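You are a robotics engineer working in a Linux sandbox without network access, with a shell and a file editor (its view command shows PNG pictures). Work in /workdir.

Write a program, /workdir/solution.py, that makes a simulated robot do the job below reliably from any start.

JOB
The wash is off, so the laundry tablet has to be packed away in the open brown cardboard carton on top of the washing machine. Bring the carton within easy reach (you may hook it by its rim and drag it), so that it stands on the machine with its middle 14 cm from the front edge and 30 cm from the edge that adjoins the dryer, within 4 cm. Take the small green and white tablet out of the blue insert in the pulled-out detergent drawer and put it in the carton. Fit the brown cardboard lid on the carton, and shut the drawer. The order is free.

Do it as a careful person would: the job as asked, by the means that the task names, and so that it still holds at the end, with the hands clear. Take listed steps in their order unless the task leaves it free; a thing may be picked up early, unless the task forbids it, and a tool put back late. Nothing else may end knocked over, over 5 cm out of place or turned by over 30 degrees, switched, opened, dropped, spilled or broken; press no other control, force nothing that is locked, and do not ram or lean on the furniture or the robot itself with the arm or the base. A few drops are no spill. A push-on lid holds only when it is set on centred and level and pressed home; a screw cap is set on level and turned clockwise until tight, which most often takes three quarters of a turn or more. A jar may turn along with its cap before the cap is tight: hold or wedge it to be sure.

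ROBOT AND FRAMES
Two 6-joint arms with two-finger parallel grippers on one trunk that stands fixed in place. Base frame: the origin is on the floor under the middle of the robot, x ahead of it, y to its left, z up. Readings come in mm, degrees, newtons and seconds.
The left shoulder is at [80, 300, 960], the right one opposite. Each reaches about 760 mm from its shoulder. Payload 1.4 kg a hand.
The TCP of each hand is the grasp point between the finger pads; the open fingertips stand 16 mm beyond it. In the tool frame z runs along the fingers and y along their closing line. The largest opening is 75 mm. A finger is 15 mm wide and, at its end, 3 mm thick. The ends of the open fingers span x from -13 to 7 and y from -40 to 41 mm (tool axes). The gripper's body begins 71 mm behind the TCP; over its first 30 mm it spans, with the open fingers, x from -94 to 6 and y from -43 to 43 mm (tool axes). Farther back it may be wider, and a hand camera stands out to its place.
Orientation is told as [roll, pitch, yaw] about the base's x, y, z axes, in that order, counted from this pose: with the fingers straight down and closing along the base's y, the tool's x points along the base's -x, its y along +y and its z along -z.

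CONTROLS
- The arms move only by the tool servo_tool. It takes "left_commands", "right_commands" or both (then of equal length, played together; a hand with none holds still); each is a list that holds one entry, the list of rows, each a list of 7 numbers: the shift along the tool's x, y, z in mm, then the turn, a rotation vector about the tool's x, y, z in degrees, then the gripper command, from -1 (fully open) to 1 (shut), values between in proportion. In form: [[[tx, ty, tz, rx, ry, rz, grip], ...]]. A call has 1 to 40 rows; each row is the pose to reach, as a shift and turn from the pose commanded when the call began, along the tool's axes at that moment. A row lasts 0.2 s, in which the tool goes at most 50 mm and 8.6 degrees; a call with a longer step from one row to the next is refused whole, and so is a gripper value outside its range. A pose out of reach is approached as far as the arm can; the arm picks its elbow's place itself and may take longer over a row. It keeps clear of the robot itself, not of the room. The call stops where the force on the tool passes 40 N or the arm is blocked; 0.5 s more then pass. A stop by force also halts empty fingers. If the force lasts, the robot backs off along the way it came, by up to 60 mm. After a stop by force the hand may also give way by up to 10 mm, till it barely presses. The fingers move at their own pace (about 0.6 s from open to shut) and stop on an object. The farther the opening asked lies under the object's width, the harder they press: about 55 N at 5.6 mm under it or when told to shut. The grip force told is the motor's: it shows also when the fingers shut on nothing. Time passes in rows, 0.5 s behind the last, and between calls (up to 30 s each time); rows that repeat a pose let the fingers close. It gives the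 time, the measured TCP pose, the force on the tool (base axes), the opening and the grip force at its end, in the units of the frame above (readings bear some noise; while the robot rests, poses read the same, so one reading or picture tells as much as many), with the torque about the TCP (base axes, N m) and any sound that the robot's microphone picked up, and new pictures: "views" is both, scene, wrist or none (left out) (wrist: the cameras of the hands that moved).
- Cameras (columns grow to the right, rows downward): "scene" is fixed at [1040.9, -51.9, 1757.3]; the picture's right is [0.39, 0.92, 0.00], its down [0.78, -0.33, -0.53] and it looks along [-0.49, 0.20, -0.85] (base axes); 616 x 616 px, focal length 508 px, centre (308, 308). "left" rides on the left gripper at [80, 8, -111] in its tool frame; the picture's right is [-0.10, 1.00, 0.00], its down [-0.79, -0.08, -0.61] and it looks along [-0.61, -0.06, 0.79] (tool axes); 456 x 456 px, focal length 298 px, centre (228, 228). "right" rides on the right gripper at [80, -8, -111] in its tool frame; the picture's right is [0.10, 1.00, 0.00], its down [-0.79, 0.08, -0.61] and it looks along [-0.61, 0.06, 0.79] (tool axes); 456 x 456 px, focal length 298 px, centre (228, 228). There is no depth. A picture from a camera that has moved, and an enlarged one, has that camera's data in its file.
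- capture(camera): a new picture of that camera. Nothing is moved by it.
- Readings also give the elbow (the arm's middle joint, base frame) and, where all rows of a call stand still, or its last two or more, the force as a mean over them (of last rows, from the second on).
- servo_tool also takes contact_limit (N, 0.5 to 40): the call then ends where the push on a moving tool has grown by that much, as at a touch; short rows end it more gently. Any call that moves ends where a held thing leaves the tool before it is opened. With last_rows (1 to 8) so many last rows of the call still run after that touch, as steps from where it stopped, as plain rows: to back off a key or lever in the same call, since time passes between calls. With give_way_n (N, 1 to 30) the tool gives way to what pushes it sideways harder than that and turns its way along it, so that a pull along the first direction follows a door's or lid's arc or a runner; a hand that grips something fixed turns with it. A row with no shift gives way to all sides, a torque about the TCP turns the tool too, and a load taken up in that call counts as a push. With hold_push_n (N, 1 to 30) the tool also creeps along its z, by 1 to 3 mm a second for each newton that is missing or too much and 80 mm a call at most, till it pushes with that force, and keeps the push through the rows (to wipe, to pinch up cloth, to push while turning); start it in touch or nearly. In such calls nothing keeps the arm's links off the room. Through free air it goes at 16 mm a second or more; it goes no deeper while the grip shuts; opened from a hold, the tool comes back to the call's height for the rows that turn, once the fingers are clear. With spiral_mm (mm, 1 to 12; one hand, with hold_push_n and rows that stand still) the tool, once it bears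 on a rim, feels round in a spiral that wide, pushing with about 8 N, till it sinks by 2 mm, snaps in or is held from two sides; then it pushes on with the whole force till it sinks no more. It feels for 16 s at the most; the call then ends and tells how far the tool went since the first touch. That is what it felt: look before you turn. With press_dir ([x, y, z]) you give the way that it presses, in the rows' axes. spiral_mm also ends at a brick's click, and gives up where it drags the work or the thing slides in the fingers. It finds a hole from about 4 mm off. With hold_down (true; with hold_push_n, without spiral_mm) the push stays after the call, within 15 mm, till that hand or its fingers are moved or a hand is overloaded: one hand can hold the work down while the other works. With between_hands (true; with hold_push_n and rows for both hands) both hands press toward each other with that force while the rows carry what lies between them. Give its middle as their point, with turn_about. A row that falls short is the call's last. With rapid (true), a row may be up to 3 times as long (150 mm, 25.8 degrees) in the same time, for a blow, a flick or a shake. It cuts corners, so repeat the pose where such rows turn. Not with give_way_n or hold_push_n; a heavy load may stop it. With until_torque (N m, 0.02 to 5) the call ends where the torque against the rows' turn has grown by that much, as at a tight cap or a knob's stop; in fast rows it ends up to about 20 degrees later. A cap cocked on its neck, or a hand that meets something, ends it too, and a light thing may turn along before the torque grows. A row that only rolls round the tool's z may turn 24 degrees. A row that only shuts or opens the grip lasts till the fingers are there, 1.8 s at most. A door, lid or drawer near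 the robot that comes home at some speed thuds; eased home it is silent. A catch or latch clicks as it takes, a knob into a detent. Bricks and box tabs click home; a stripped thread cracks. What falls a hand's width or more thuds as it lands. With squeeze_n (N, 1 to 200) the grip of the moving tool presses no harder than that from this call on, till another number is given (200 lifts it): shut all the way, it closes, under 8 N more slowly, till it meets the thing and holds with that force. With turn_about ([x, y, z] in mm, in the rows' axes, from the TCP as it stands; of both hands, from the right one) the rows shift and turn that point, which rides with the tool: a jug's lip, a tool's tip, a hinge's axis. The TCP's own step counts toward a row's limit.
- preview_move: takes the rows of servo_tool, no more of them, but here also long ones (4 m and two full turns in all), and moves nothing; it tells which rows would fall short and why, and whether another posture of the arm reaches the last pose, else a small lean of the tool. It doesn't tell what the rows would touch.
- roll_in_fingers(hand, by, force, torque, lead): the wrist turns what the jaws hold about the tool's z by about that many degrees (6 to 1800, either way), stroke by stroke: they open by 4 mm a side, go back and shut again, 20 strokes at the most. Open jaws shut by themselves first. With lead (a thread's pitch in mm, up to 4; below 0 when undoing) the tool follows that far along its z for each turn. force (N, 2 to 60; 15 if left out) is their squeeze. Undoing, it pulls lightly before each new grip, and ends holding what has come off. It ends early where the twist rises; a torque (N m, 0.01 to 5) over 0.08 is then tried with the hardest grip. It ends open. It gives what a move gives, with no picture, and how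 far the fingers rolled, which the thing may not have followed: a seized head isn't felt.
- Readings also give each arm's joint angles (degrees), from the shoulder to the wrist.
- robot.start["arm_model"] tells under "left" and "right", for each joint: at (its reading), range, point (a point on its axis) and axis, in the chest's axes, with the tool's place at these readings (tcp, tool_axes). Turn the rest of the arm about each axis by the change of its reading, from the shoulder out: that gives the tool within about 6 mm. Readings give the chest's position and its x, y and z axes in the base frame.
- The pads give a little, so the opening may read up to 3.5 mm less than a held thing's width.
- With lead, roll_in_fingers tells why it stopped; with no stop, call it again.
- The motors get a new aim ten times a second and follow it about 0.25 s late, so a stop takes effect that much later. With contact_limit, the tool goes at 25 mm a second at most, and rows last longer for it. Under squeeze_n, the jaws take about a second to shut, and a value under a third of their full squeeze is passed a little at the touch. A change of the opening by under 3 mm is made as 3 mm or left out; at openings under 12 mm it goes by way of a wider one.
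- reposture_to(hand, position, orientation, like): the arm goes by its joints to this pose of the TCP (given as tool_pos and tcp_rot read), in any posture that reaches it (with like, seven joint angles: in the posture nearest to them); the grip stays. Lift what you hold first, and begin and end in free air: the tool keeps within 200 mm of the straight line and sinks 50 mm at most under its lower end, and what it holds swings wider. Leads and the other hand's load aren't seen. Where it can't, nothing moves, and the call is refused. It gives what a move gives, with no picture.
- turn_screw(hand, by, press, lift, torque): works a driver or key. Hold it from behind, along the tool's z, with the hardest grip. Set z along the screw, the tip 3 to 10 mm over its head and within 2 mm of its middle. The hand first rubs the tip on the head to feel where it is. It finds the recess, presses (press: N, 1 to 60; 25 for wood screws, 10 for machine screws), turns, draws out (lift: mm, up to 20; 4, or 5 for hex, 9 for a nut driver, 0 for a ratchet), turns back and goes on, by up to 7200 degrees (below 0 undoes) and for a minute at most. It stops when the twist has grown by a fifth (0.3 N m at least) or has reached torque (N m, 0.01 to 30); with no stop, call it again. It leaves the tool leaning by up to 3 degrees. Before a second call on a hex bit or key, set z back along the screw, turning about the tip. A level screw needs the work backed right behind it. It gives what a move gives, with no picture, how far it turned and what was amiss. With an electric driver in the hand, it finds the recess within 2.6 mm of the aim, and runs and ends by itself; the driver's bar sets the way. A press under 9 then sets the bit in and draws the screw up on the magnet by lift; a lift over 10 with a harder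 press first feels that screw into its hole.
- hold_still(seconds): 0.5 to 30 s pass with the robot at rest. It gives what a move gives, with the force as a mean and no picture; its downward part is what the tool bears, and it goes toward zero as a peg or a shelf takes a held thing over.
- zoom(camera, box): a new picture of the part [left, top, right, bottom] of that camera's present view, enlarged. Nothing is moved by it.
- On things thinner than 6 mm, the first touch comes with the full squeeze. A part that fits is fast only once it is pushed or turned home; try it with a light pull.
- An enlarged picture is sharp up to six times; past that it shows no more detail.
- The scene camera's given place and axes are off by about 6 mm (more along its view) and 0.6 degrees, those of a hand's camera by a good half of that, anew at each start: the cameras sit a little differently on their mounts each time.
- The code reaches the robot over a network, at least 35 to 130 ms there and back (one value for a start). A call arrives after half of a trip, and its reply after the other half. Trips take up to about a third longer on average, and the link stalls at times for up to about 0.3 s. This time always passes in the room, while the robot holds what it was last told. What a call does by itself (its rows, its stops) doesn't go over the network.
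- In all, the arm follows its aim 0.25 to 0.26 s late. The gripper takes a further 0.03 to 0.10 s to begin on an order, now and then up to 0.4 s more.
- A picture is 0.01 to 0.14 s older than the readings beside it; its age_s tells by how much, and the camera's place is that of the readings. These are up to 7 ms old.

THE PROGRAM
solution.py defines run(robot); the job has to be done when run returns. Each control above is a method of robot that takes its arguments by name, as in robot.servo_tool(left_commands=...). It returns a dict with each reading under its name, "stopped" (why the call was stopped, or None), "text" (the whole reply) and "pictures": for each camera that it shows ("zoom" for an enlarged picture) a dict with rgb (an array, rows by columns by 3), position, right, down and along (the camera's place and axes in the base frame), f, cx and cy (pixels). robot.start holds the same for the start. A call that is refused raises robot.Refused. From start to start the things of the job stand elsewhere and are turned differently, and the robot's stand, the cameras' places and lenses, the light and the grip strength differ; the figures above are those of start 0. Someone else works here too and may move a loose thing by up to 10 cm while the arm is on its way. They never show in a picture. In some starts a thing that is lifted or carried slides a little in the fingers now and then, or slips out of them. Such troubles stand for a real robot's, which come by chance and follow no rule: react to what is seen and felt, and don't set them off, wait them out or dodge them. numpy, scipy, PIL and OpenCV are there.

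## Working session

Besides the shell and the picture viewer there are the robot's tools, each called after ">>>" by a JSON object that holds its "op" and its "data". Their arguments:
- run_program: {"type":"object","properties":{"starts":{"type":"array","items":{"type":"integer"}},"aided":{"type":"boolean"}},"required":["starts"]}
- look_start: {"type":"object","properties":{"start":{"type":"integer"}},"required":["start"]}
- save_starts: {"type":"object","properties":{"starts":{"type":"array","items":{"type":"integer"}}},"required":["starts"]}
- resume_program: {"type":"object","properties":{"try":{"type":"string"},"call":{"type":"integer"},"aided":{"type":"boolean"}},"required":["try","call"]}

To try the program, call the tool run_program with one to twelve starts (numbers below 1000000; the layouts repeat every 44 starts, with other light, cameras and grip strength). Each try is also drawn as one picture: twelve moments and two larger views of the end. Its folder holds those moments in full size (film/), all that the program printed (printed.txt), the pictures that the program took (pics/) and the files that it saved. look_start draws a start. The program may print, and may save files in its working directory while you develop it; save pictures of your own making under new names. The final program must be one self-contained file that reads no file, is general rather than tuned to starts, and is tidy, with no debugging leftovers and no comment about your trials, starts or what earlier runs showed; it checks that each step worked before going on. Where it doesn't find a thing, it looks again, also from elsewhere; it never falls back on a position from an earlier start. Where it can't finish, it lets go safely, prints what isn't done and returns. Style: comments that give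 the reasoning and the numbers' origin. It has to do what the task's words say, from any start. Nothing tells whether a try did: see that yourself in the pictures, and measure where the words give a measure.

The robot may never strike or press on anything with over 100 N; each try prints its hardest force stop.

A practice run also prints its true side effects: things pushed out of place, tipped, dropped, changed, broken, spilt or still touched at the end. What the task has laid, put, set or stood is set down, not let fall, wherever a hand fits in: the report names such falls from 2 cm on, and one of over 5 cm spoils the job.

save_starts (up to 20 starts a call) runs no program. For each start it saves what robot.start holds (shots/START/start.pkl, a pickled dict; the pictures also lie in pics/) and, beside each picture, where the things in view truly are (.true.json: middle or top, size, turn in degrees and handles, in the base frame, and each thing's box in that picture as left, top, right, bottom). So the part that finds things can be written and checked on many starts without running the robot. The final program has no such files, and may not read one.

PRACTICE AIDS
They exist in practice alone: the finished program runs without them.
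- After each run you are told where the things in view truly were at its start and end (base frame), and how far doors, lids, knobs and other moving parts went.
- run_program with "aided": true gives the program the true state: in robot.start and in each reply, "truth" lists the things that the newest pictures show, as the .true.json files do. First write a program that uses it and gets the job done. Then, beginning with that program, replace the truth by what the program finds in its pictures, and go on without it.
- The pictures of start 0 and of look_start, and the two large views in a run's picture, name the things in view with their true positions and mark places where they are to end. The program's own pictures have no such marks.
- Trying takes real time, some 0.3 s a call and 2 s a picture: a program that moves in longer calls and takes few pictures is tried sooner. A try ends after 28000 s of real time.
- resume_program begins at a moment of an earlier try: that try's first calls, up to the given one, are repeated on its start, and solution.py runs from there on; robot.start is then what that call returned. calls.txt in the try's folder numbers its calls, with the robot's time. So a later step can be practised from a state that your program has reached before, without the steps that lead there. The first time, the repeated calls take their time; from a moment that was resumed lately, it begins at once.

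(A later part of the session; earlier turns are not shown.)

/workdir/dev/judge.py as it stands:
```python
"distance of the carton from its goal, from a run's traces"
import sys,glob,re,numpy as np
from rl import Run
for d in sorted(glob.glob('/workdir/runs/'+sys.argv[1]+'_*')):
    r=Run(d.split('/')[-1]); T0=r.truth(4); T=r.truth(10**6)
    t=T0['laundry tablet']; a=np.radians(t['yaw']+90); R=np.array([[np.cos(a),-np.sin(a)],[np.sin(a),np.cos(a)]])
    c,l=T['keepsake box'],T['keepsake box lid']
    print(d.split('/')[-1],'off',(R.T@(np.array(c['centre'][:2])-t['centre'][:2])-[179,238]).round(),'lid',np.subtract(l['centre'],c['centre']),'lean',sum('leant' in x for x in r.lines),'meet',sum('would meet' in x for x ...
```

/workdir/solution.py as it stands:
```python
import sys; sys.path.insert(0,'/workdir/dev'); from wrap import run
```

>>> {"op": "run_program", "data": {"starts": [276,236,240,293,205], "aided": true}}

```text
start 276: the program ran to its end; ended at 250 s after 180 calls; force stops 0; side effects: none; picture: runs/051_start276/film.png
truly, at the start (base frame, mm): keepsake box middle [640.0, 379.0, 898.0], turned -146.0 degrees; washing machine top top [590.0, 260.0, 850.0], turned -90.0 degrees; laundry tablet middle [404.0, -58.0, 754.0], turned -90.0 degrees; keepsake box lid middle [384.0, 288.0, 862.0], turned 104.0 degrees; washing machine detergent drawer middle [404.0, -83.0, 763.0], slid to 170.0 (shut 0.0, open 170.0); washing machine programme dial middle [582.0, 19.0, 779.0], turned to 0.0 degrees (shut 0.0, open 300.0); detergent insert middle [404.0, -58.0, 766.0], turned 0.0 degrees; laundry soap bar middle [810.0, 134.0, 864.0], turned -90.0 degrees; washing machine door middle [588.0, 11.0, 510.0], turned to 0.0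 degrees (shut 0.0, open 125.0)
truly, at the end (base frame, mm): keepsake box middle [583.0, 195.0, 898.0], turned -84.0 degrees; keepsake box lid middle [584.0, 196.0, 936.0], turned 96.0 degrees; washing machine detergent drawer middle [404.0, 87.0, 763.0], slid to -0.0 (shut 0.0, open 170.0)
truly, parts that move: washing machine detergent drawer slides from 0 (shut) to 170 (open) mm: 170 at the start, -0 to 170 on the way, -0 at the end; washing machine programme dial turns from 0 (shut) to 300 (open) degrees: 0 at the start, 0 to 0 on the way, 0 at the end; washing machine door turns from 0 (shut) to 125 (open) degrees: 0 at the start, 0 to 0 on the way, 0 at the end
pack12 shut41 slide78 drag96 put113 nudge149 press165 end180 <Done.>

start 236: the program ran to its end; ended at 266 s after 193 calls; force stops 0; side effects: none; picture: runs/051_start236/film.png
truly, at the start (base frame, mm): keepsake box middle [783.0, 331.0, 898.0], turned -178.0 degrees; washing machine top top [640.0, 210.0, 850.0], turned -90.0 degrees; laundry tablet middle [454.0, -108.0, 754.0], turned -90.0 degrees; keepsake box lid middle [467.0, 133.0, 862.0], turned -136.0 degrees; washing machine detergent drawer middle [454.0, -133.0, 763.0], slid to 170.0 (shut 0.0, open 170.0); detergent insert middle [454.0, -108.0, 766.0], turned 0.0 degrees; washing machine programme dial middle [632.0, -31.0, 779.0], turned to 0.0 degrees (shut 0.0, open 300.0)
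truly, at the end (base frame, mm): keepsake box middle [629.0, 112.0, 898.0], turned -175.0 degrees; washing machine top top [640.0, 210.0, 850.0], turned -90.0 degrees; keepsake box lid middle [630.0, 113.0, 936.0], turned -175.0 degrees; washing machine detergent drawer middle [454.0, 37.0, 763.0], slid to -0.0 (shut 0.0, open 170.0)
truly, parts that move: washing machine detergent drawer slides from 0 (shut) to 170 (open) mm: 170 at the start, -0 to 170 on the way, -0 at the end; washing machine programme dial turns from 0 (shut) to 300 (open) degrees: 0 at the start, 0 to 0 on the way, 0 at the end; washing machine door turns from 0 (shut) to 125 (open) degrees: 0 at the start, 0 to 0 on the way, 0 at the end; washing machine start key slides from 0 (shut) to 2 (open) mm: -0 at the start, -0 to -0 on the way, -0 at the end; washing machine power key slides from 0 (shut) to 2 (open) mm: -0 at the start, -0 to -0 on the way, -0 at the end
drag12 pack32 shut65 slide89 drag108 put126 nudge162 press177 end193 <Done.>

start 240: the program ran to its end; ended at 332 s after 261 calls; force stops 0; side effects: none; picture: runs/051_start240/film.png
truly, at the start (base frame, mm): keepsake box middle [741.0, 379.0, 898.0], turned 8.0 degrees; washing machine top top [590.0, 360.0, 850.0], turned -90.0 degrees; laundry tablet middle [404.0, 42.0, 754.0], turned -90.0 degrees; keepsake box lid middle [453.0, 229.0, 862.0], turned 100.0 degrees; washing machine detergent drawer middle [404.0, 17.0, 763.0], slid to 170.0 (shut 0.0, open 170.0); detergent insert middle [404.0, 42.0, 766.0], turned 0.0 degrees; washing machine programme dial middle [582.0, 119.0, 779.0], turned to 0.0 degrees (shut 0.0, open 300.0)
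truly, at the end (base frame, mm): keepsake box middle [591.0, 283.0, 898.0], turned 78.0 degrees; keepsake box lid middle [592.0, 284.0, 936.0], turned 78.0 degrees; washing machine detergent drawer middle [404.0, 187.0, 763.0], slid to -0.0 (shut 0.0, open 170.0)
truly, parts that move: washing machine detergent drawer slides from 0 (shut) to 170 (open) mm: 170 at the start, -0 to 170 on the way, -0 at the end; washing machine programme dial turns from 0 (shut) to 300 (open) degrees: 0 at the start, 0 to 0 on the way, 0 at the end; washing machine start key slides from 0 (shut) to 2 (open) mm: -0 at the start, -0 to -0 on the way, -0 at the end; washing machine power key slides from 0 (shut) to 2 (open) mm: -0 at the start, -0 to -0 on the way, -0 at the end; washing machine door turns from 0 (shut) to 125 (open) degrees: 0 at the start, 0 to 0 on the way, 0 at the end
drag12 pack29 shut61 slide104 drag124 drag145 put165 nudge207 nudge230 press248 end261 <Done.>

start 293: the program ran to its end; ended at 277 s after 207 calls; force stops 0; side effects: none; picture: runs/051_start293/film.png
truly, at the start (base frame, mm): keepsake box middle [316.0, 824.0, 898.0], turned -67.0 degrees; washing machine top top [375.0, 672.0, 850.0], turned -45.0 degrees; laundry tablet middle [468.0, 315.0, 754.0], turned -45.0 degrees; keepsake box lid middle [183.0, 644.0, 862.0], turned 148.0 degrees; washing machine detergent drawer middle [486.0, 297.0, 763.0], slid to 170.0 (shut 0.0, open 170.0); detergent insert middle [468.0, 315.0, 766.0], turned 45.0 degrees; washing machine programme dial middle [540.0, 496.0, 779.0], turned to 0.0 degrees (shut 0.0, open 300.0)
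truly, at the end (base frame, mm): keepsake box middle [425.0, 611.0, 898.0], turned 10.0 degrees; keepsake box lid middle [427.0, 613.0, 936.0], turned -170.0 degrees; washing machine detergent drawer middle [366.0, 418.0, 763.0], slid to -0.0 (shut 0.0, open 170.0)
truly, parts that move: washing machine detergent drawer slides from 0 (shut) to 170 (open) mm: 170 at the start, -0 to 170 on the way, -0 at the end; washing machine programme dial turns from 0 (shut) to 300 (open) degrees: 0 at the start, 0 to 0 on the way, 0 at the end; washing machine door turns from 0 (shut) to 125 (open) degrees: 0 at the start, 0 to 0 on the way, 0 at the end; washing machine start key slides from 0 (shut) to 2 (open) mm: -0 at the start, -0 to -0 on the way, -0 at the end; washing machine power key slides from 0 (shut) to 2 (open) mm: -0 at the start, -0 to -0 on the way, -0 at the end; tumble dryer programme dial turns from 0 (shut) to 210 (open) degrees: 0 at the start, 0 to 0 on the way, 0 at the end
pack12 shut41 slide85 drag105 put123 nudge162 press178 slide190 end207 <Done.>

start 205: the program ran to its end; ended at 275 s after 198 calls; force stops 0; side effects: none; picture: runs/051_start205/film.png
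truly, at the start (base frame, mm): keepsake box middle [316.0, 824.0, 898.0], turned -67.0 degrees; washing machine top top [375.0, 672.0, 850.0], turned -45.0 degrees; laundry tablet middle [468.0, 315.0, 754.0], turned -45.0 degrees; keepsake box lid middle [183.0, 644.0, 862.0], turned 148.0 degrees; washing machine detergent drawer middle [486.0, 297.0, 763.0], slid to 170.0 (shut 0.0, open 170.0); detergent insert middle [468.0, 315.0, 766.0], turned 45.0 degrees; washing machine programme dial middle [540.0, 496.0, 779.0], turned to 0.0 degrees (shut 0.0, open 300.0); washing machine start key middle [672.0, 640.0, 775.0], slid to -0.0 (shut 0.0, open 2.0); washing machine door middle [549.0, 494.0, 510.0], turned to 0.0 degrees (shut 0.0, open 125.0)
truly, at the end (base frame, mm): keepsake box middle [432.0, 615.0, 898.0], turned 19.0 degrees; keepsake box lid middle [433.0, 617.0, 936.0], turned -161.0 degrees; washing machine detergent drawer middle [366.0, 418.0, 763.0], slid to 0.0 (shut 0.0, open 170.0)
truly, parts that move: washing machine detergent drawer slides from 0 (shut) to 170 (open) mm: 170 at the start, 0 to 170 on the way, 0 at the end; washing machine programme dial turns from 0 (shut) to 300 (open) degrees: 0 at the start, 0 to 0 on the way, 0 at the end; washing machine start key slides from 0 (shut) to 2 (open) mm: -0 at the start, -0 to -0 on the way, -0 at the end; washing machine door turns from 0 (shut) to 125 (open) degrees: 0 at the start, 0 to 0 on the way, 0 at the end; washing machine power key slides from 0 (shut) to 2 (open) mm: -0 at the start, -0 to -0 on the way, -0 at the end; tumble dryer programme dial turns from 0 (shut) to 210 (open) degrees: 0 at the start, 0 to 0 on the way, 0 at the end
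pack12 shut40 slide70 drag89 drag107 put127 nudge169 press185 end198 <Done.>
```

```bash
cd /workdir/dev; OMP_NUM_THREADS=1 python3 judge.py 051 2>&1 | tail -12; cp final.py ../solution.py; cp final.py final_052.py; python3 -c "
for n in range(367,460): 
    if n%44 in (5,14,15,21,27,29): print(n,n%44,end='; ')"; grep -n "open(\|pickle\|truth\|import " ../solution.py
```

```text
051_start205 off [ 8. -0.] lid [ 1.  2. 38.] lean 0 meet 0 thud 1
051_start236 off [ -4. -18.] lid [ 1.  1. 38.] lean 0 meet 0 thud 1
051_start240 off [8. 3.] lid [ 1.  1. 38.] lean 0 meet 0 thud 0
051_start276 off [ 0. 15.] lid [ 1.  1. 38.] lean 0 meet 0 thud 0
051_start293 off [-0.  2.] lid [ 2.  2. 38.] lean 0 meet 0 thud 0
367 15; 373 21; 379 27; 381 29; 401 5; 410 14; 411 15; 417 21; 423 27; 425 29; 445 5; 454 14; 455 15; 20:import itertools
21:from collections import namedtuple
22:from contextlib import contextmanager, suppress
24:import cv2
25:import numpy as np
26:from scipy.ndimage import gaussian_filter1d
27:from scipy.spatial.transform import Rotation
```

>>> {"op": "run_program", "data": {"starts": [396,397,398,399,400,401,402,403,404,405,406,407]}}

```text
start 396: the program ran to its end; ended at 296 s after 221 calls; force stops 0; side effects: none; picture: runs/052_start396/film.png
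truly, at the start (base frame, mm): keepsake box middle [744.0, 394.0, 898.0], turned -14.0 degrees; washing machine top top [590.0, 260.0, 850.0], turned -90.0 degrees; laundry tablet middle [404.0, -58.0, 754.0], turned -90.0 degrees; keepsake box lid middle [388.0, 355.0, 862.0], turned -89.0 degrees; washing machine detergent drawer middle [404.0, -83.0, 763.0], slid to 170.0 (shut 0.0, open 170.0); detergent insert middle [404.0, -58.0, 766.0], turned 0.0 degrees; washing machine programme dial middle [582.0, 19.0, 779.0], turned to 0.0 degrees (shut 0.0, open 300.0); laundry soap bar middle [810.0, 206.0, 864.0], turned -90.0 degrees; washing machine start key middle [777.0, 27.0, 775.0], slid to -0.0 (shut 0.0, open 2.0); washing machine power key middle [832.0, 27.0, 775.0], slid to -0.0 (shut 0.0, open 2.0)
truly, at the end (base frame, mm): keepsake box middle [582.0, 189.0, 898.0], turned -88.0 degrees; keepsake box lid middle [583.0, 191.0, 936.0], turned -88.0 degrees; washing machine detergent drawer middle [404.0, 87.0, 763.0], slid to -0.0 (shut 0.0, open 170.0)
truly, parts that move: washing machine detergent drawer slides from 0 (shut) to 170 (open) mm: 170 at the start, -0 to 170 on the way, -0 at the end; washing machine programme dial turns from 0 (shut) to 300 (open) degrees: 0 at the start, 0 to 0 on the way, 0 at the end; washing machine start key slides from 0 (shut) to 2 (open) mm: -0 at the start, -0 to -0 on the way, -0 at the end; washing machine power key slides from 0 (shut) to 2 (open) mm: -0 at the start, -0 to -0 on the way, -0 at the end; washing machine door turns from 0 (shut) to 125 (open) degrees: 0 at the start, 0 to 0 on the way, 0 at the end
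Done.

start 397: the program ran to its end; ended at 360 s after 256 calls; force stops 0; side effects: none; picture: runs/052_start397/film.png
truly, at the start (base frame, mm): keepsake box middle [743.0, 327.0, 898.0], turned 96.0 degrees; laundry tablet middle [454.0, -8.0, 754.0], turned -90.0 degrees; keepsake box lid middle [467.0, 380.0, 862.0], turned -34.0 degrees; washing machine detergent drawer middle [454.0, -33.0, 763.0], slid to 170.0 (shut 0.0, open 170.0); detergent insert middle [454.0, -8.0, 766.0], turned 0.0 degrees
truly, at the end (base frame, mm): keepsake box middle [640.0, 211.0, 898.0], turned 114.0 degrees; washing machine top top [640.0, 310.0, 850.0], turned -90.0 degrees; keepsake box lid middle [641.0, 211.0, 936.0], turned -66.0 degrees
truly, parts that move: washing machine detergent drawer slides from 0 (shut) to 170 (open) mm: 170 at the start, 0 to 170 on the way, 0 at the end; washing machine start key slides from 0 (shut) to 2 (open) mm: -0 at the start, -0 to -0 on the way, -0 at the end; washing machine power key slides from 0 (shut) to 2 (open) mm: -0 at the start, -0 to -0 on the way, -0 at the end; washing machine door turns from 0 (shut) to 125 (open) degrees: 0 at the start, 0 to 0 on the way, 0 at the end; washing machine programme dial turns from 0 (shut) to 300 (open) degrees: 0 at the start, 0 to 0 on the way, 0 at the end
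Setback: the carton has been moved too far to put the tablet in
Done.

start 398: the program ran to its end; ended at 288 s after 195 calls; force stops 0; side effects: none; picture: runs/052_start398/film.png
truly, at the start (base frame, mm): keepsake box middle [775.0, 249.0, 898.0], turned 143.0 degrees; washing machine top top [740.0, 210.0, 850.0], turned -90.0 degrees; laundry tablet middle [554.0, -108.0, 754.0], turned -90.0 degrees; keepsake box lid middle [519.0, 307.0, 862.0], turned 105.0 degrees; washing machine detergent drawer middle [554.0, -133.0, 763.0], slid to 170.0 (shut 0.0, open 170.0); detergent insert middle [554.0, -108.0, 766.0], turned 0.0 degrees; washing machine programme dial middle [732.0, -31.0, 779.0], turned to 0.0 degrees (shut 0.0, open 300.0)
truly, at the end (base frame, mm): keepsake box middle [732.0, 124.0, 898.0], turned 114.0 degrees; keepsake box lid middle [733.0, 124.0, 936.0], turned 114.0 degrees; washing machine detergent drawer middle [554.0, 37.0, 763.0], slid to -0.0 (shut 0.0, open 170.0)
truly, parts that move: washing machine detergent drawer slides from 0 (shut) to 170 (open) mm: 170 at the start, -0 to 170 on the way, -0 at the end; washing machine programme dial turns from 0 (shut) to 300 (open) degrees: 0 at the start, 0 to 0 on the way, 0 at the end; washing machine start key slides from 0 (shut) to 2 (open) mm: -0 at the start, -0 to -0 on the way, -0 at the end; washing machine power key slides from 0 (shut) to 2 (open) mm: -0 at the start, -0 to -0 on the way, -0 at the end; washing machine drum turns from 0 (shut) to 360 (open) degrees: 0 at the start, 0 to 0 on the way, 0 at the end; washing machine door turns from 0 (shut) to 125 (open) degrees: 0 at the start, 0 to 0 on the way, 0 at the end
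Done.

start 399: the program ran to its end; ended at 289 s after 209 calls; force stops 0; side effects: none; picture: runs/052_start399/film.png
truly, at the start (base frame, mm): keepsake box middle [672.0, 358.0, 898.0], turned 8.0 degrees; washing machine top top [590.0, 260.0, 850.0], turned -90.0 degrees; laundry tablet middle [404.0, -58.0, 754.0], turned -90.0 degrees; keepsake box lid middle [392.0, 199.0, 862.0], turned 73.0 degrees; washing machine detergent drawer middle [404.0, -83.0, 763.0], slid to 170.0 (shut 0.0, open 170.0); detergent insert middle [404.0, -58.0, 766.0], turned 0.0 degrees; washing machine programme dial middle [582.0, 19.0, 779.0], turned to 0.0 degrees (shut 0.0, open 300.0)
truly, at the end (base frame, mm): keepsake box middle [598.0, 185.0, 898.0], turned 75.0 degrees; keepsake box lid middle [599.0, 186.0, 936.0], turned 75.0 degrees; washing machine detergent drawer middle [404.0, 87.0, 763.0], slid to -0.0 (shut 0.0, open 170.0)
truly, parts that move: washing machine detergent drawer slides from 0 (shut) to 170 (open) mm: 170 at the start, -0 to 170 on the way, -0 at the end; washing machine programme dial turns from 0 (shut) to 300 (open) degrees: 0 at the start, 0 to 0 on the way, 0 at the end; washing machine door turns from 0 (shut) to 125 (open) degrees: 0 at the start, 0 to 0 on the way, 0 at the end; washing machine start key slides from 0 (shut) to 2 (open) mm: -0 at the start, -0 to -0 on the way, -0 at the end; washing machine power key slides from 0 (shut) to 2 (open) mm: -0 at the start, -0 to -0 on the way, -0 at the end
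Done.

start 400: the program ran to its end; ended at 361 s after 277 calls; force stops 0; side effects: none; picture: runs/052_start400/film.png
truly, at the start (base frame, mm): keepsake box middle [715.0, 324.0, 898.0], turned -65.0 degrees; laundry tablet middle [504.0, -58.0, 754.0], turned -90.0 degrees; keepsake box lid middle [496.0, 405.0, 862.0], turned -97.0 degrees; washing machine detergent drawer middle [504.0, -83.0, 763.0], slid to 170.0 (shut 0.0, open 170.0); detergent insert middle [504.0, -58.0, 766.0], turned 0.0 degrees; washing machine programme dial middle [682.0, 19.0, 779.0], turned to 0.0 degrees (shut 0.0, open 300.0)
truly, at the end (base frame, mm): keepsake box middle [689.0, 178.0, 898.0], turned -98.0 degrees; keepsake box lid middle [690.0, 179.0, 936.0], turned -98.0 degrees; washing machine detergent drawer middle [504.0, 87.0, 763.0], slid to -0.0 (shut 0.0, open 170.0)
truly, parts that move: washing machine detergent drawer slides from 0 (shut) to 170 (open) mm: 170 at the start, -0 to 170 on the way, -0 at the end; washing machine programme dial turns from 0 (shut) to 300 (open) degrees: 0 at the start, 0 to 0 on the way, 0 at the end; washing machine start key slides from 0 (shut) to 2 (open) mm: -0 at the start, -0 to -0 on the way, -0 at the end; washing machine power key slides from 0 (shut) to 2 (open) mm: -0 at the start, -0 to -0 on the way, -0 at the end; washing machine door turns from 0 (shut) to 125 (open) degrees: 0 at the start, 0 to 0 on the way, 0 at the end
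Setback: the carton has been moved too far to put the tablet in
Done.

start 401: the program ran to its end; ended at 420 s after 292 calls; force stops 0; side effects: none; picture: runs/052_start401/film.png
truly, at the start (base frame, mm): keepsake box middle [740.0, -496.0, 898.0], turned -141.0 degrees; washing machine top top [686.0, -318.0, 850.0], turned 135.0 degrees; laundry tablet middle [593.0, 38.0, 754.0], turned 135.0 degrees; keepsake box lid middle [874.0, -246.0, 862.0], turned 175.0 degrees; washing machine detergent drawer middle [575.0, 56.0, 763.0], slid to 170.0 (shut 0.0, open 170.0); tumble dryer programme dial middle [170.0, -464.0, 779.0], turned to 0.0 degrees (shut 0.0, open 210.0); laundry soap bar middle [493.0, -436.0, 864.0], turned 135.0 degrees; washing machine power key middle [350.0, -325.0, 775.0], slid to -0.0 (shut 0.0, open 2.0); detergent insert middle [593.0, 38.0, 766.0], turned -135.0 degrees; washing machine start key middle [389.0, -286.0, 775.0], slid to -0.0 (shut 0.0, open 2.0); tumble dryer cord middle [569.0, -769.0, 781.0]; tumble dryer door middle [74.0, -550.0, 510.0], turned to 0.0 degrees (shut 0.0, open 125.0); tumble dryer plug middle [583.0, -781.0, 1080.0], turned -135.0 degrees; washing machine cord middle [648.0, -703.0, 777.0]
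truly, at the end (base frame, mm): keepsake box middle [635.0, -237.0, 898.0], turned 173.0 degrees; keepsake box lid middle [636.0, -237.0, 936.0], turned 173.0 degrees; washing machine detergent drawer middle [695.0, -64.0, 763.0], slid to 0.1 (shut 0.0, open 170.0); laundry soap bar middle [493.0, -436.0, 864.0], turned 135.0 degrees
truly, parts that move: washing machine detergent drawer slides from 0 (shut) to 170 (open) mm: 170 at the start, -0 to 170 on the way, 0.1 at the end; tumble dryer programme dial turns from 0 (shut) to 210 (open) degrees: 0 at the start, 0 to 0 on the way, 0 at the end; washing machine power key slides from 0 (shut) to 2 (open) mm: -0 at the start, -0 to -0 on the way, -0 at the end; washing machine start key slides from 0 (shut) to 2 (open) mm: -0 at the start, -0 to -0 on the way, -0 at the end; tumble dryer door turns from 0 (shut) to 125 (open) degrees: 0 at the start, 0 to 0 on the way, 0 at the end; washing machine programme dial turns from 0 (shut) to 300 (open) degrees: 0 at the start, 0 to 0 on the way, 0 at the end; washing machine door turns from 0 (shut) to 125 (open) degrees: 0 at the start, 0 to 0 on the way, 0 at the end; washing machine drum turns from 0 (shut) to 360 (open) degrees: 0 at the start, 0 to 0 on the way, 0 at the end
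Setback: the finger has slipped on the lid
Setback: the finger has slipped on the lid
Done.

start 402: the program ran to its end; ended at 321 s after 247 calls; force stops 0; side effects: none; picture: runs/052_start402/film.png
truly, at the start (base frame, mm): keepsake box middle [732.0, 395.0, 898.0], turned -19.0 degrees; washing machine top top [590.0, 260.0, 850.0], turned -90.0 degrees; laundry tablet middle [404.0, -58.0, 754.0], turned -90.0 degrees; keepsake box lid middle [411.0, 251.0, 862.0], turned 13.0 degrees; washing machine detergent drawer middle [404.0, -83.0, 763.0], slid to 170.0 (shut 0.0, open 170.0); detergent insert middle [404.0, -58.0, 766.0], turned 0.0 degrees; washing machine programme dial middle [582.0, 19.0, 779.0], turned to 0.0 degrees (shut 0.0, open 300.0)
truly, at the end (base frame, mm): keepsake box middle [579.0, 184.0, 898.0], turned 8.0 degrees; keepsake box lid middle [581.0, 182.0, 936.0], turned 8.0 degrees; washing machine detergent drawer middle [404.0, 87.0, 763.0], slid to -0.0 (shut 0.0, open 170.0)
truly, parts that move: washing machine detergent drawer slides from 0 (shut) to 170 (open) mm: 170 at the start, -0 to 170 on the way, -0 at the end; washing machine programme dial turns from 0 (shut) to 300 (open) degrees: 0 at the start, 0 to 0 on the way, 0 at the end; washing machine door turns from 0 (shut) to 125 (open) degrees: 0 at the start, 0 to 0 on the way, 0 at the end
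Setback: the finger has slipped on the lid
Done.

start 403: the program ran to its end; ended at 247 s after 184 calls; force stops 0; side effects: none; picture: runs/052_start403/film.png
truly, at the start (base frame, mm): keepsake box middle [746.0, 403.0, 898.0], turned 6.0 degrees; washing machine top top [640.0, 310.0, 850.0], turned -90.0 degrees; laundry tablet middle [454.0, -8.0, 754.0], turned -90.0 degrees; keepsake box lid middle [440.0, 443.0, 862.0], turned 61.0 degrees; washing machine detergent drawer middle [454.0, -33.0, 763.0], slid to 170.0 (shut 0.0, open 170.0); detergent insert middle [454.0, -8.0, 766.0], turned 0.0 degrees; washing machine programme dial middle [632.0, 69.0, 779.0], turned to 0.0 degrees (shut 0.0, open 300.0); laundry soap bar middle [818.0, 210.0, 864.0], turned -90.0 degrees
truly, at the end (base frame, mm): keepsake box middle [621.0, 246.0, 898.0], turned 4.0 degrees; washing machine top top [640.0, 310.0, 850.0], turned -90.0 degrees; keepsake box lid middle [621.0, 246.0, 936.0], turned 4.0 degrees; washing machine detergent drawer middle [454.0, 137.0, 763.0], slid to -0.0 (shut 0.0, open 170.0)
truly, parts that move: washing machine detergent drawer slides from 0 (shut) to 170 (open) mm: 170 at the start, -0 to 170 on the way, -0 at the end; washing machine programme dial turns from 0 (shut) to 300 (open) degrees: 0 at the start, 0 to 0 on the way, 0 at the end; washing machine start key slides from 0 (shut) to 2 (open) mm: -0 at the start, -0 to -0 on the way, -0 at the end; washing machine power key slides from 0 (shut) to 2 (open) mm: -0 at the start, -0 to -0 on the way, -0 at the end; washing machine door turns from 0 (shut) to 125 (open) degrees: 0 at the start, 0 to 0 on the way, 0 at the end
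Done.

start 404: the program ran to its end; ended at 282 s after 196 calls; force stops 0; side effects: none; picture: runs/052_start404/film.png
truly, at the start (base frame, mm): keepsake box middle [609.0, 443.0, 898.0], turned -94.0 degrees; washing machine top top [640.0, 310.0, 850.0], turned -90.0 degrees; laundry tablet middle [454.0, -8.0, 754.0], turned -90.0 degrees; keepsake box lid middle [424.0, 397.0, 862.0], turned -78.0 degrees; washing machine detergent drawer middle [454.0, -33.0, 763.0], slid to 170.0 (shut 0.0, open 170.0); detergent insert middle [454.0, -8.0, 766.0], turned 0.0 degrees; washing machine programme dial middle [632.0, 69.0, 779.0], turned to 0.0 degrees (shut 0.0, open 300.0)
truly, at the end (base frame, mm): keepsake box middle [651.0, 231.0, 898.0], turned -94.0 degrees; keepsake box lid middle [651.0, 232.0, 936.0], turned -94.0 degrees; washing machine detergent drawer middle [454.0, 137.0, 763.0], slid to -0.0 (shut 0.0, open 170.0)
truly, parts that move: washing machine detergent drawer slides from 0 (shut) to 170 (open) mm: 170 at the start, -0 to 170 on the way, -0 at the end; washing machine programme dial turns from 0 (shut) to 300 (open) degrees: 0 at the start, 0 to 0 on the way, 0 at the end; washing machine door turns from 0 (shut) to 125 (open) degrees: 0 at the start, 0 to 0 on the way, 0 at the end; washing machine start key slides from 0 (shut) to 2 (open) mm: -0 at the start, -0 to -0 on the way, -0 at the end; washing machine power key slides from 0 (shut) to 2 (open) mm: -0 at the start, -0 to -0 on the way, -0 at the end
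Done.

start 405: the program ran to its end; ended at 449 s after 324 calls; force stops 0; side effects: none; picture: runs/052_start405/film.png
truly, at the start (base frame, mm): keepsake box middle [769.0, 377.0, 898.0], turned -8.0 degrees; laundry tablet middle [504.0, 42.0, 754.0], turned -90.0 degrees; keepsake box lid middle [476.0, 352.0, 862.0], turned 175.0 degrees; washing machine detergent drawer middle [504.0, 17.0, 763.0], slid to 170.0 (shut 0.0, open 170.0); detergent insert middle [504.0, 42.0, 766.0], turned 0.0 degrees; washing machine programme dial middle [682.0, 119.0, 779.0], turned to 0.0 degrees (shut 0.0, open 300.0)
truly, at the end (base frame, mm): keepsake box middle [682.0, 282.0, 898.0], turned -13.0 degrees; washing machine top top [690.0, 360.0, 850.0], turned -90.0 degrees; keepsake box lid middle [684.0, 283.0, 936.0], turned 167.0 degrees; washing machine detergent drawer middle [504.0, 187.0, 763.0], slid to 0.0 (shut 0.0, open 170.0)
truly, parts that move: washing machine detergent drawer slides from 0 (shut) to 170 (open) mm: 170 at the start, -0 to 170 on the way, 0 at the end; washing machine programme dial turns from 0 (shut) to 300 (open) degrees: 0 at the start, 0 to 0 on the way, 0 at the end; washing machine start key slides from 0 (shut) to 2 (open) mm: -0 at the start, -0 to -0 on the way, -0 at the end; washing machine power key slides from 0 (shut) to 2 (open) mm: -0 at the start, -0 to -0 on the way, -0 at the end; washing machine door turns from 0 (shut) to 125 (open) degrees: 0 at the start, 0 to 0 on the way, 0 at the end
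Setback: the carton has been moved too far to put the tablet in
Done.

start 406: the program ran to its end; ended at 245 s after 190 calls; force stops 0; side effects: none; picture: runs/052_start406/film.png
truly, at the start (base frame, mm): keepsake box middle [689.0, 288.0, 898.0], turned 56.0 degrees; laundry tablet middle [454.0, -8.0, 754.0], turned -90.0 degrees; keepsake box lid middle [429.0, 412.0, 862.0], turned 74.0 degrees; washing machine detergent drawer middle [454.0, -33.0, 763.0], slid to 170.0 (shut 0.0, open 170.0); detergent insert middle [454.0, -8.0, 766.0], turned 0.0 degrees; washing machine programme dial middle [632.0, 69.0, 779.0], turned to 0.0 degrees (shut 0.0, open 300.0)
truly, at the end (base frame, mm): keepsake box middle [641.0, 232.0, 898.0], turned 57.0 degrees; keepsake box lid middle [640.0, 233.0, 936.0], turned 58.0 degrees; washing machine detergent drawer middle [454.0, 137.0, 763.0], slid to 0.0 (shut 0.0, open 170.0)
truly, parts that move: washing machine detergent drawer slides from 0 (shut) to 170 (open) mm: 170 at the start, -0 to 170 on the way, 0 at the end; washing machine programme dial turns from 0 (shut) to 300 (open) degrees: 0 at the start, 0 to 0 on the way, 0 at the end; washing machine start key slides from 0 (shut) to 2 (open) mm: -0 at the start, -0 to -0 on the way, -0 at the end; washing machine power key slides from 0 (shut) to 2 (open) mm: -0 at the start, -0 to -0 on the way, -0 at the end; washing machine door turns from 0 (shut) to 125 (open) degrees: 0 at the start, 0 to 0 on the way, 0 at the end
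Done.

start 407: the program ran to its end; ended at 322 s after 250 calls; force stops 0; side effects: none; picture: runs/052_start407/film.png
truly, at the start (base frame, mm): keepsake box middle [702.0, 428.0, 898.0], turned 163.0 degrees; washing machine top top [640.0, 310.0, 850.0], turned -90.0 degrees; laundry tablet middle [454.0, -8.0, 754.0], turned -90.0 degrees; keepsake box lid middle [463.0, 410.0, 862.0], turned -167.0 degrees; washing machine detergent drawer middle [454.0, -33.0, 763.0], slid to 170.0 (shut 0.0, open 170.0); detergent insert middle [454.0, -8.0, 766.0], turned 0.0 degrees; washing machine programme dial middle [632.0, 69.0, 779.0], turned to 0.0 degrees (shut 0.0, open 300.0); laundry soap bar middle [805.0, 210.0, 864.0], turned -90.0 degrees
truly, at the end (base frame, mm): keepsake box middle [645.0, 234.0, 898.0], turned 150.0 degrees; washing machine top top [640.0, 310.0, 850.0], turned -90.0 degrees; keepsake box lid middle [646.0, 235.0, 936.0], turned 150.0 degrees; washing machine detergent drawer middle [454.0, 137.0, 763.0], slid to -0.0 (shut 0.0, open 170.0)
truly, parts that move: washing machine detergent drawer slides from 0 (shut) to 170 (open) mm: 170 at the start, -0 to 170 on the way, -0 at the end; washing machine programme dial turns from 0 (shut) to 300 (open) degrees: 0 at the start, 0 to 0 on the way, 0 at the end; washing machine start key slides from 0 (shut) to 2 (open) mm: -0 at the start, -0 to -0 on the way, -0 at the end; washing machine power key slides from 0 (shut) to 2 (open) mm: -0 at the start, -0 to -0 on the way, -0 at the end; washing machine door turns from 0 (shut) to 125 (open) degrees: 0 at the start, 0 to 0 on the way, 0 at the end
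Done.
```

```bash
cd /workdir/dev; cat tab.py; OMP_NUM_THREADS=1 python3 tab.py 052
```

```text
"last picture of each try that shows the tablet"
import sys,glob,cv2,numpy as np,os
ims=[]
for d in sorted(glob.glob(f'/workdir/runs/{sys.argv[1]}_*')):
    for f in sorted(glob.glob(d+'/pics/*.png'))[::-1]:
        im=cv2.imread(f); x=cv2.GaussianBlur(im.astype(np.float32),(0,0),2); t=x.sum(2); x/=np.median(x[t>=np.percentile(t,75)],0); b,g,r=np.moveaxis(x,-1,0)
        if (np.minimum(g-r,2.5*(g-b)+.6*(g-r))/(x.mean(2)+.15)>.2).sum()>400: break
    im=cv2.resize(im,(230,230),interpolation=cv2.INTER_AREA); cv2.putText(im,d.split('start')[1]+' '+os.path.basename(f)[:-4],(4,14),0,.45,(0,0,255),1); ims.append(im)
while len(ims)%6: ims.append(0*ims[0])
cv2.imwrite('m.png',np.vstack([np.hstack(ims[i:i+6]) for i in range(0,len(ims),6)]))
```

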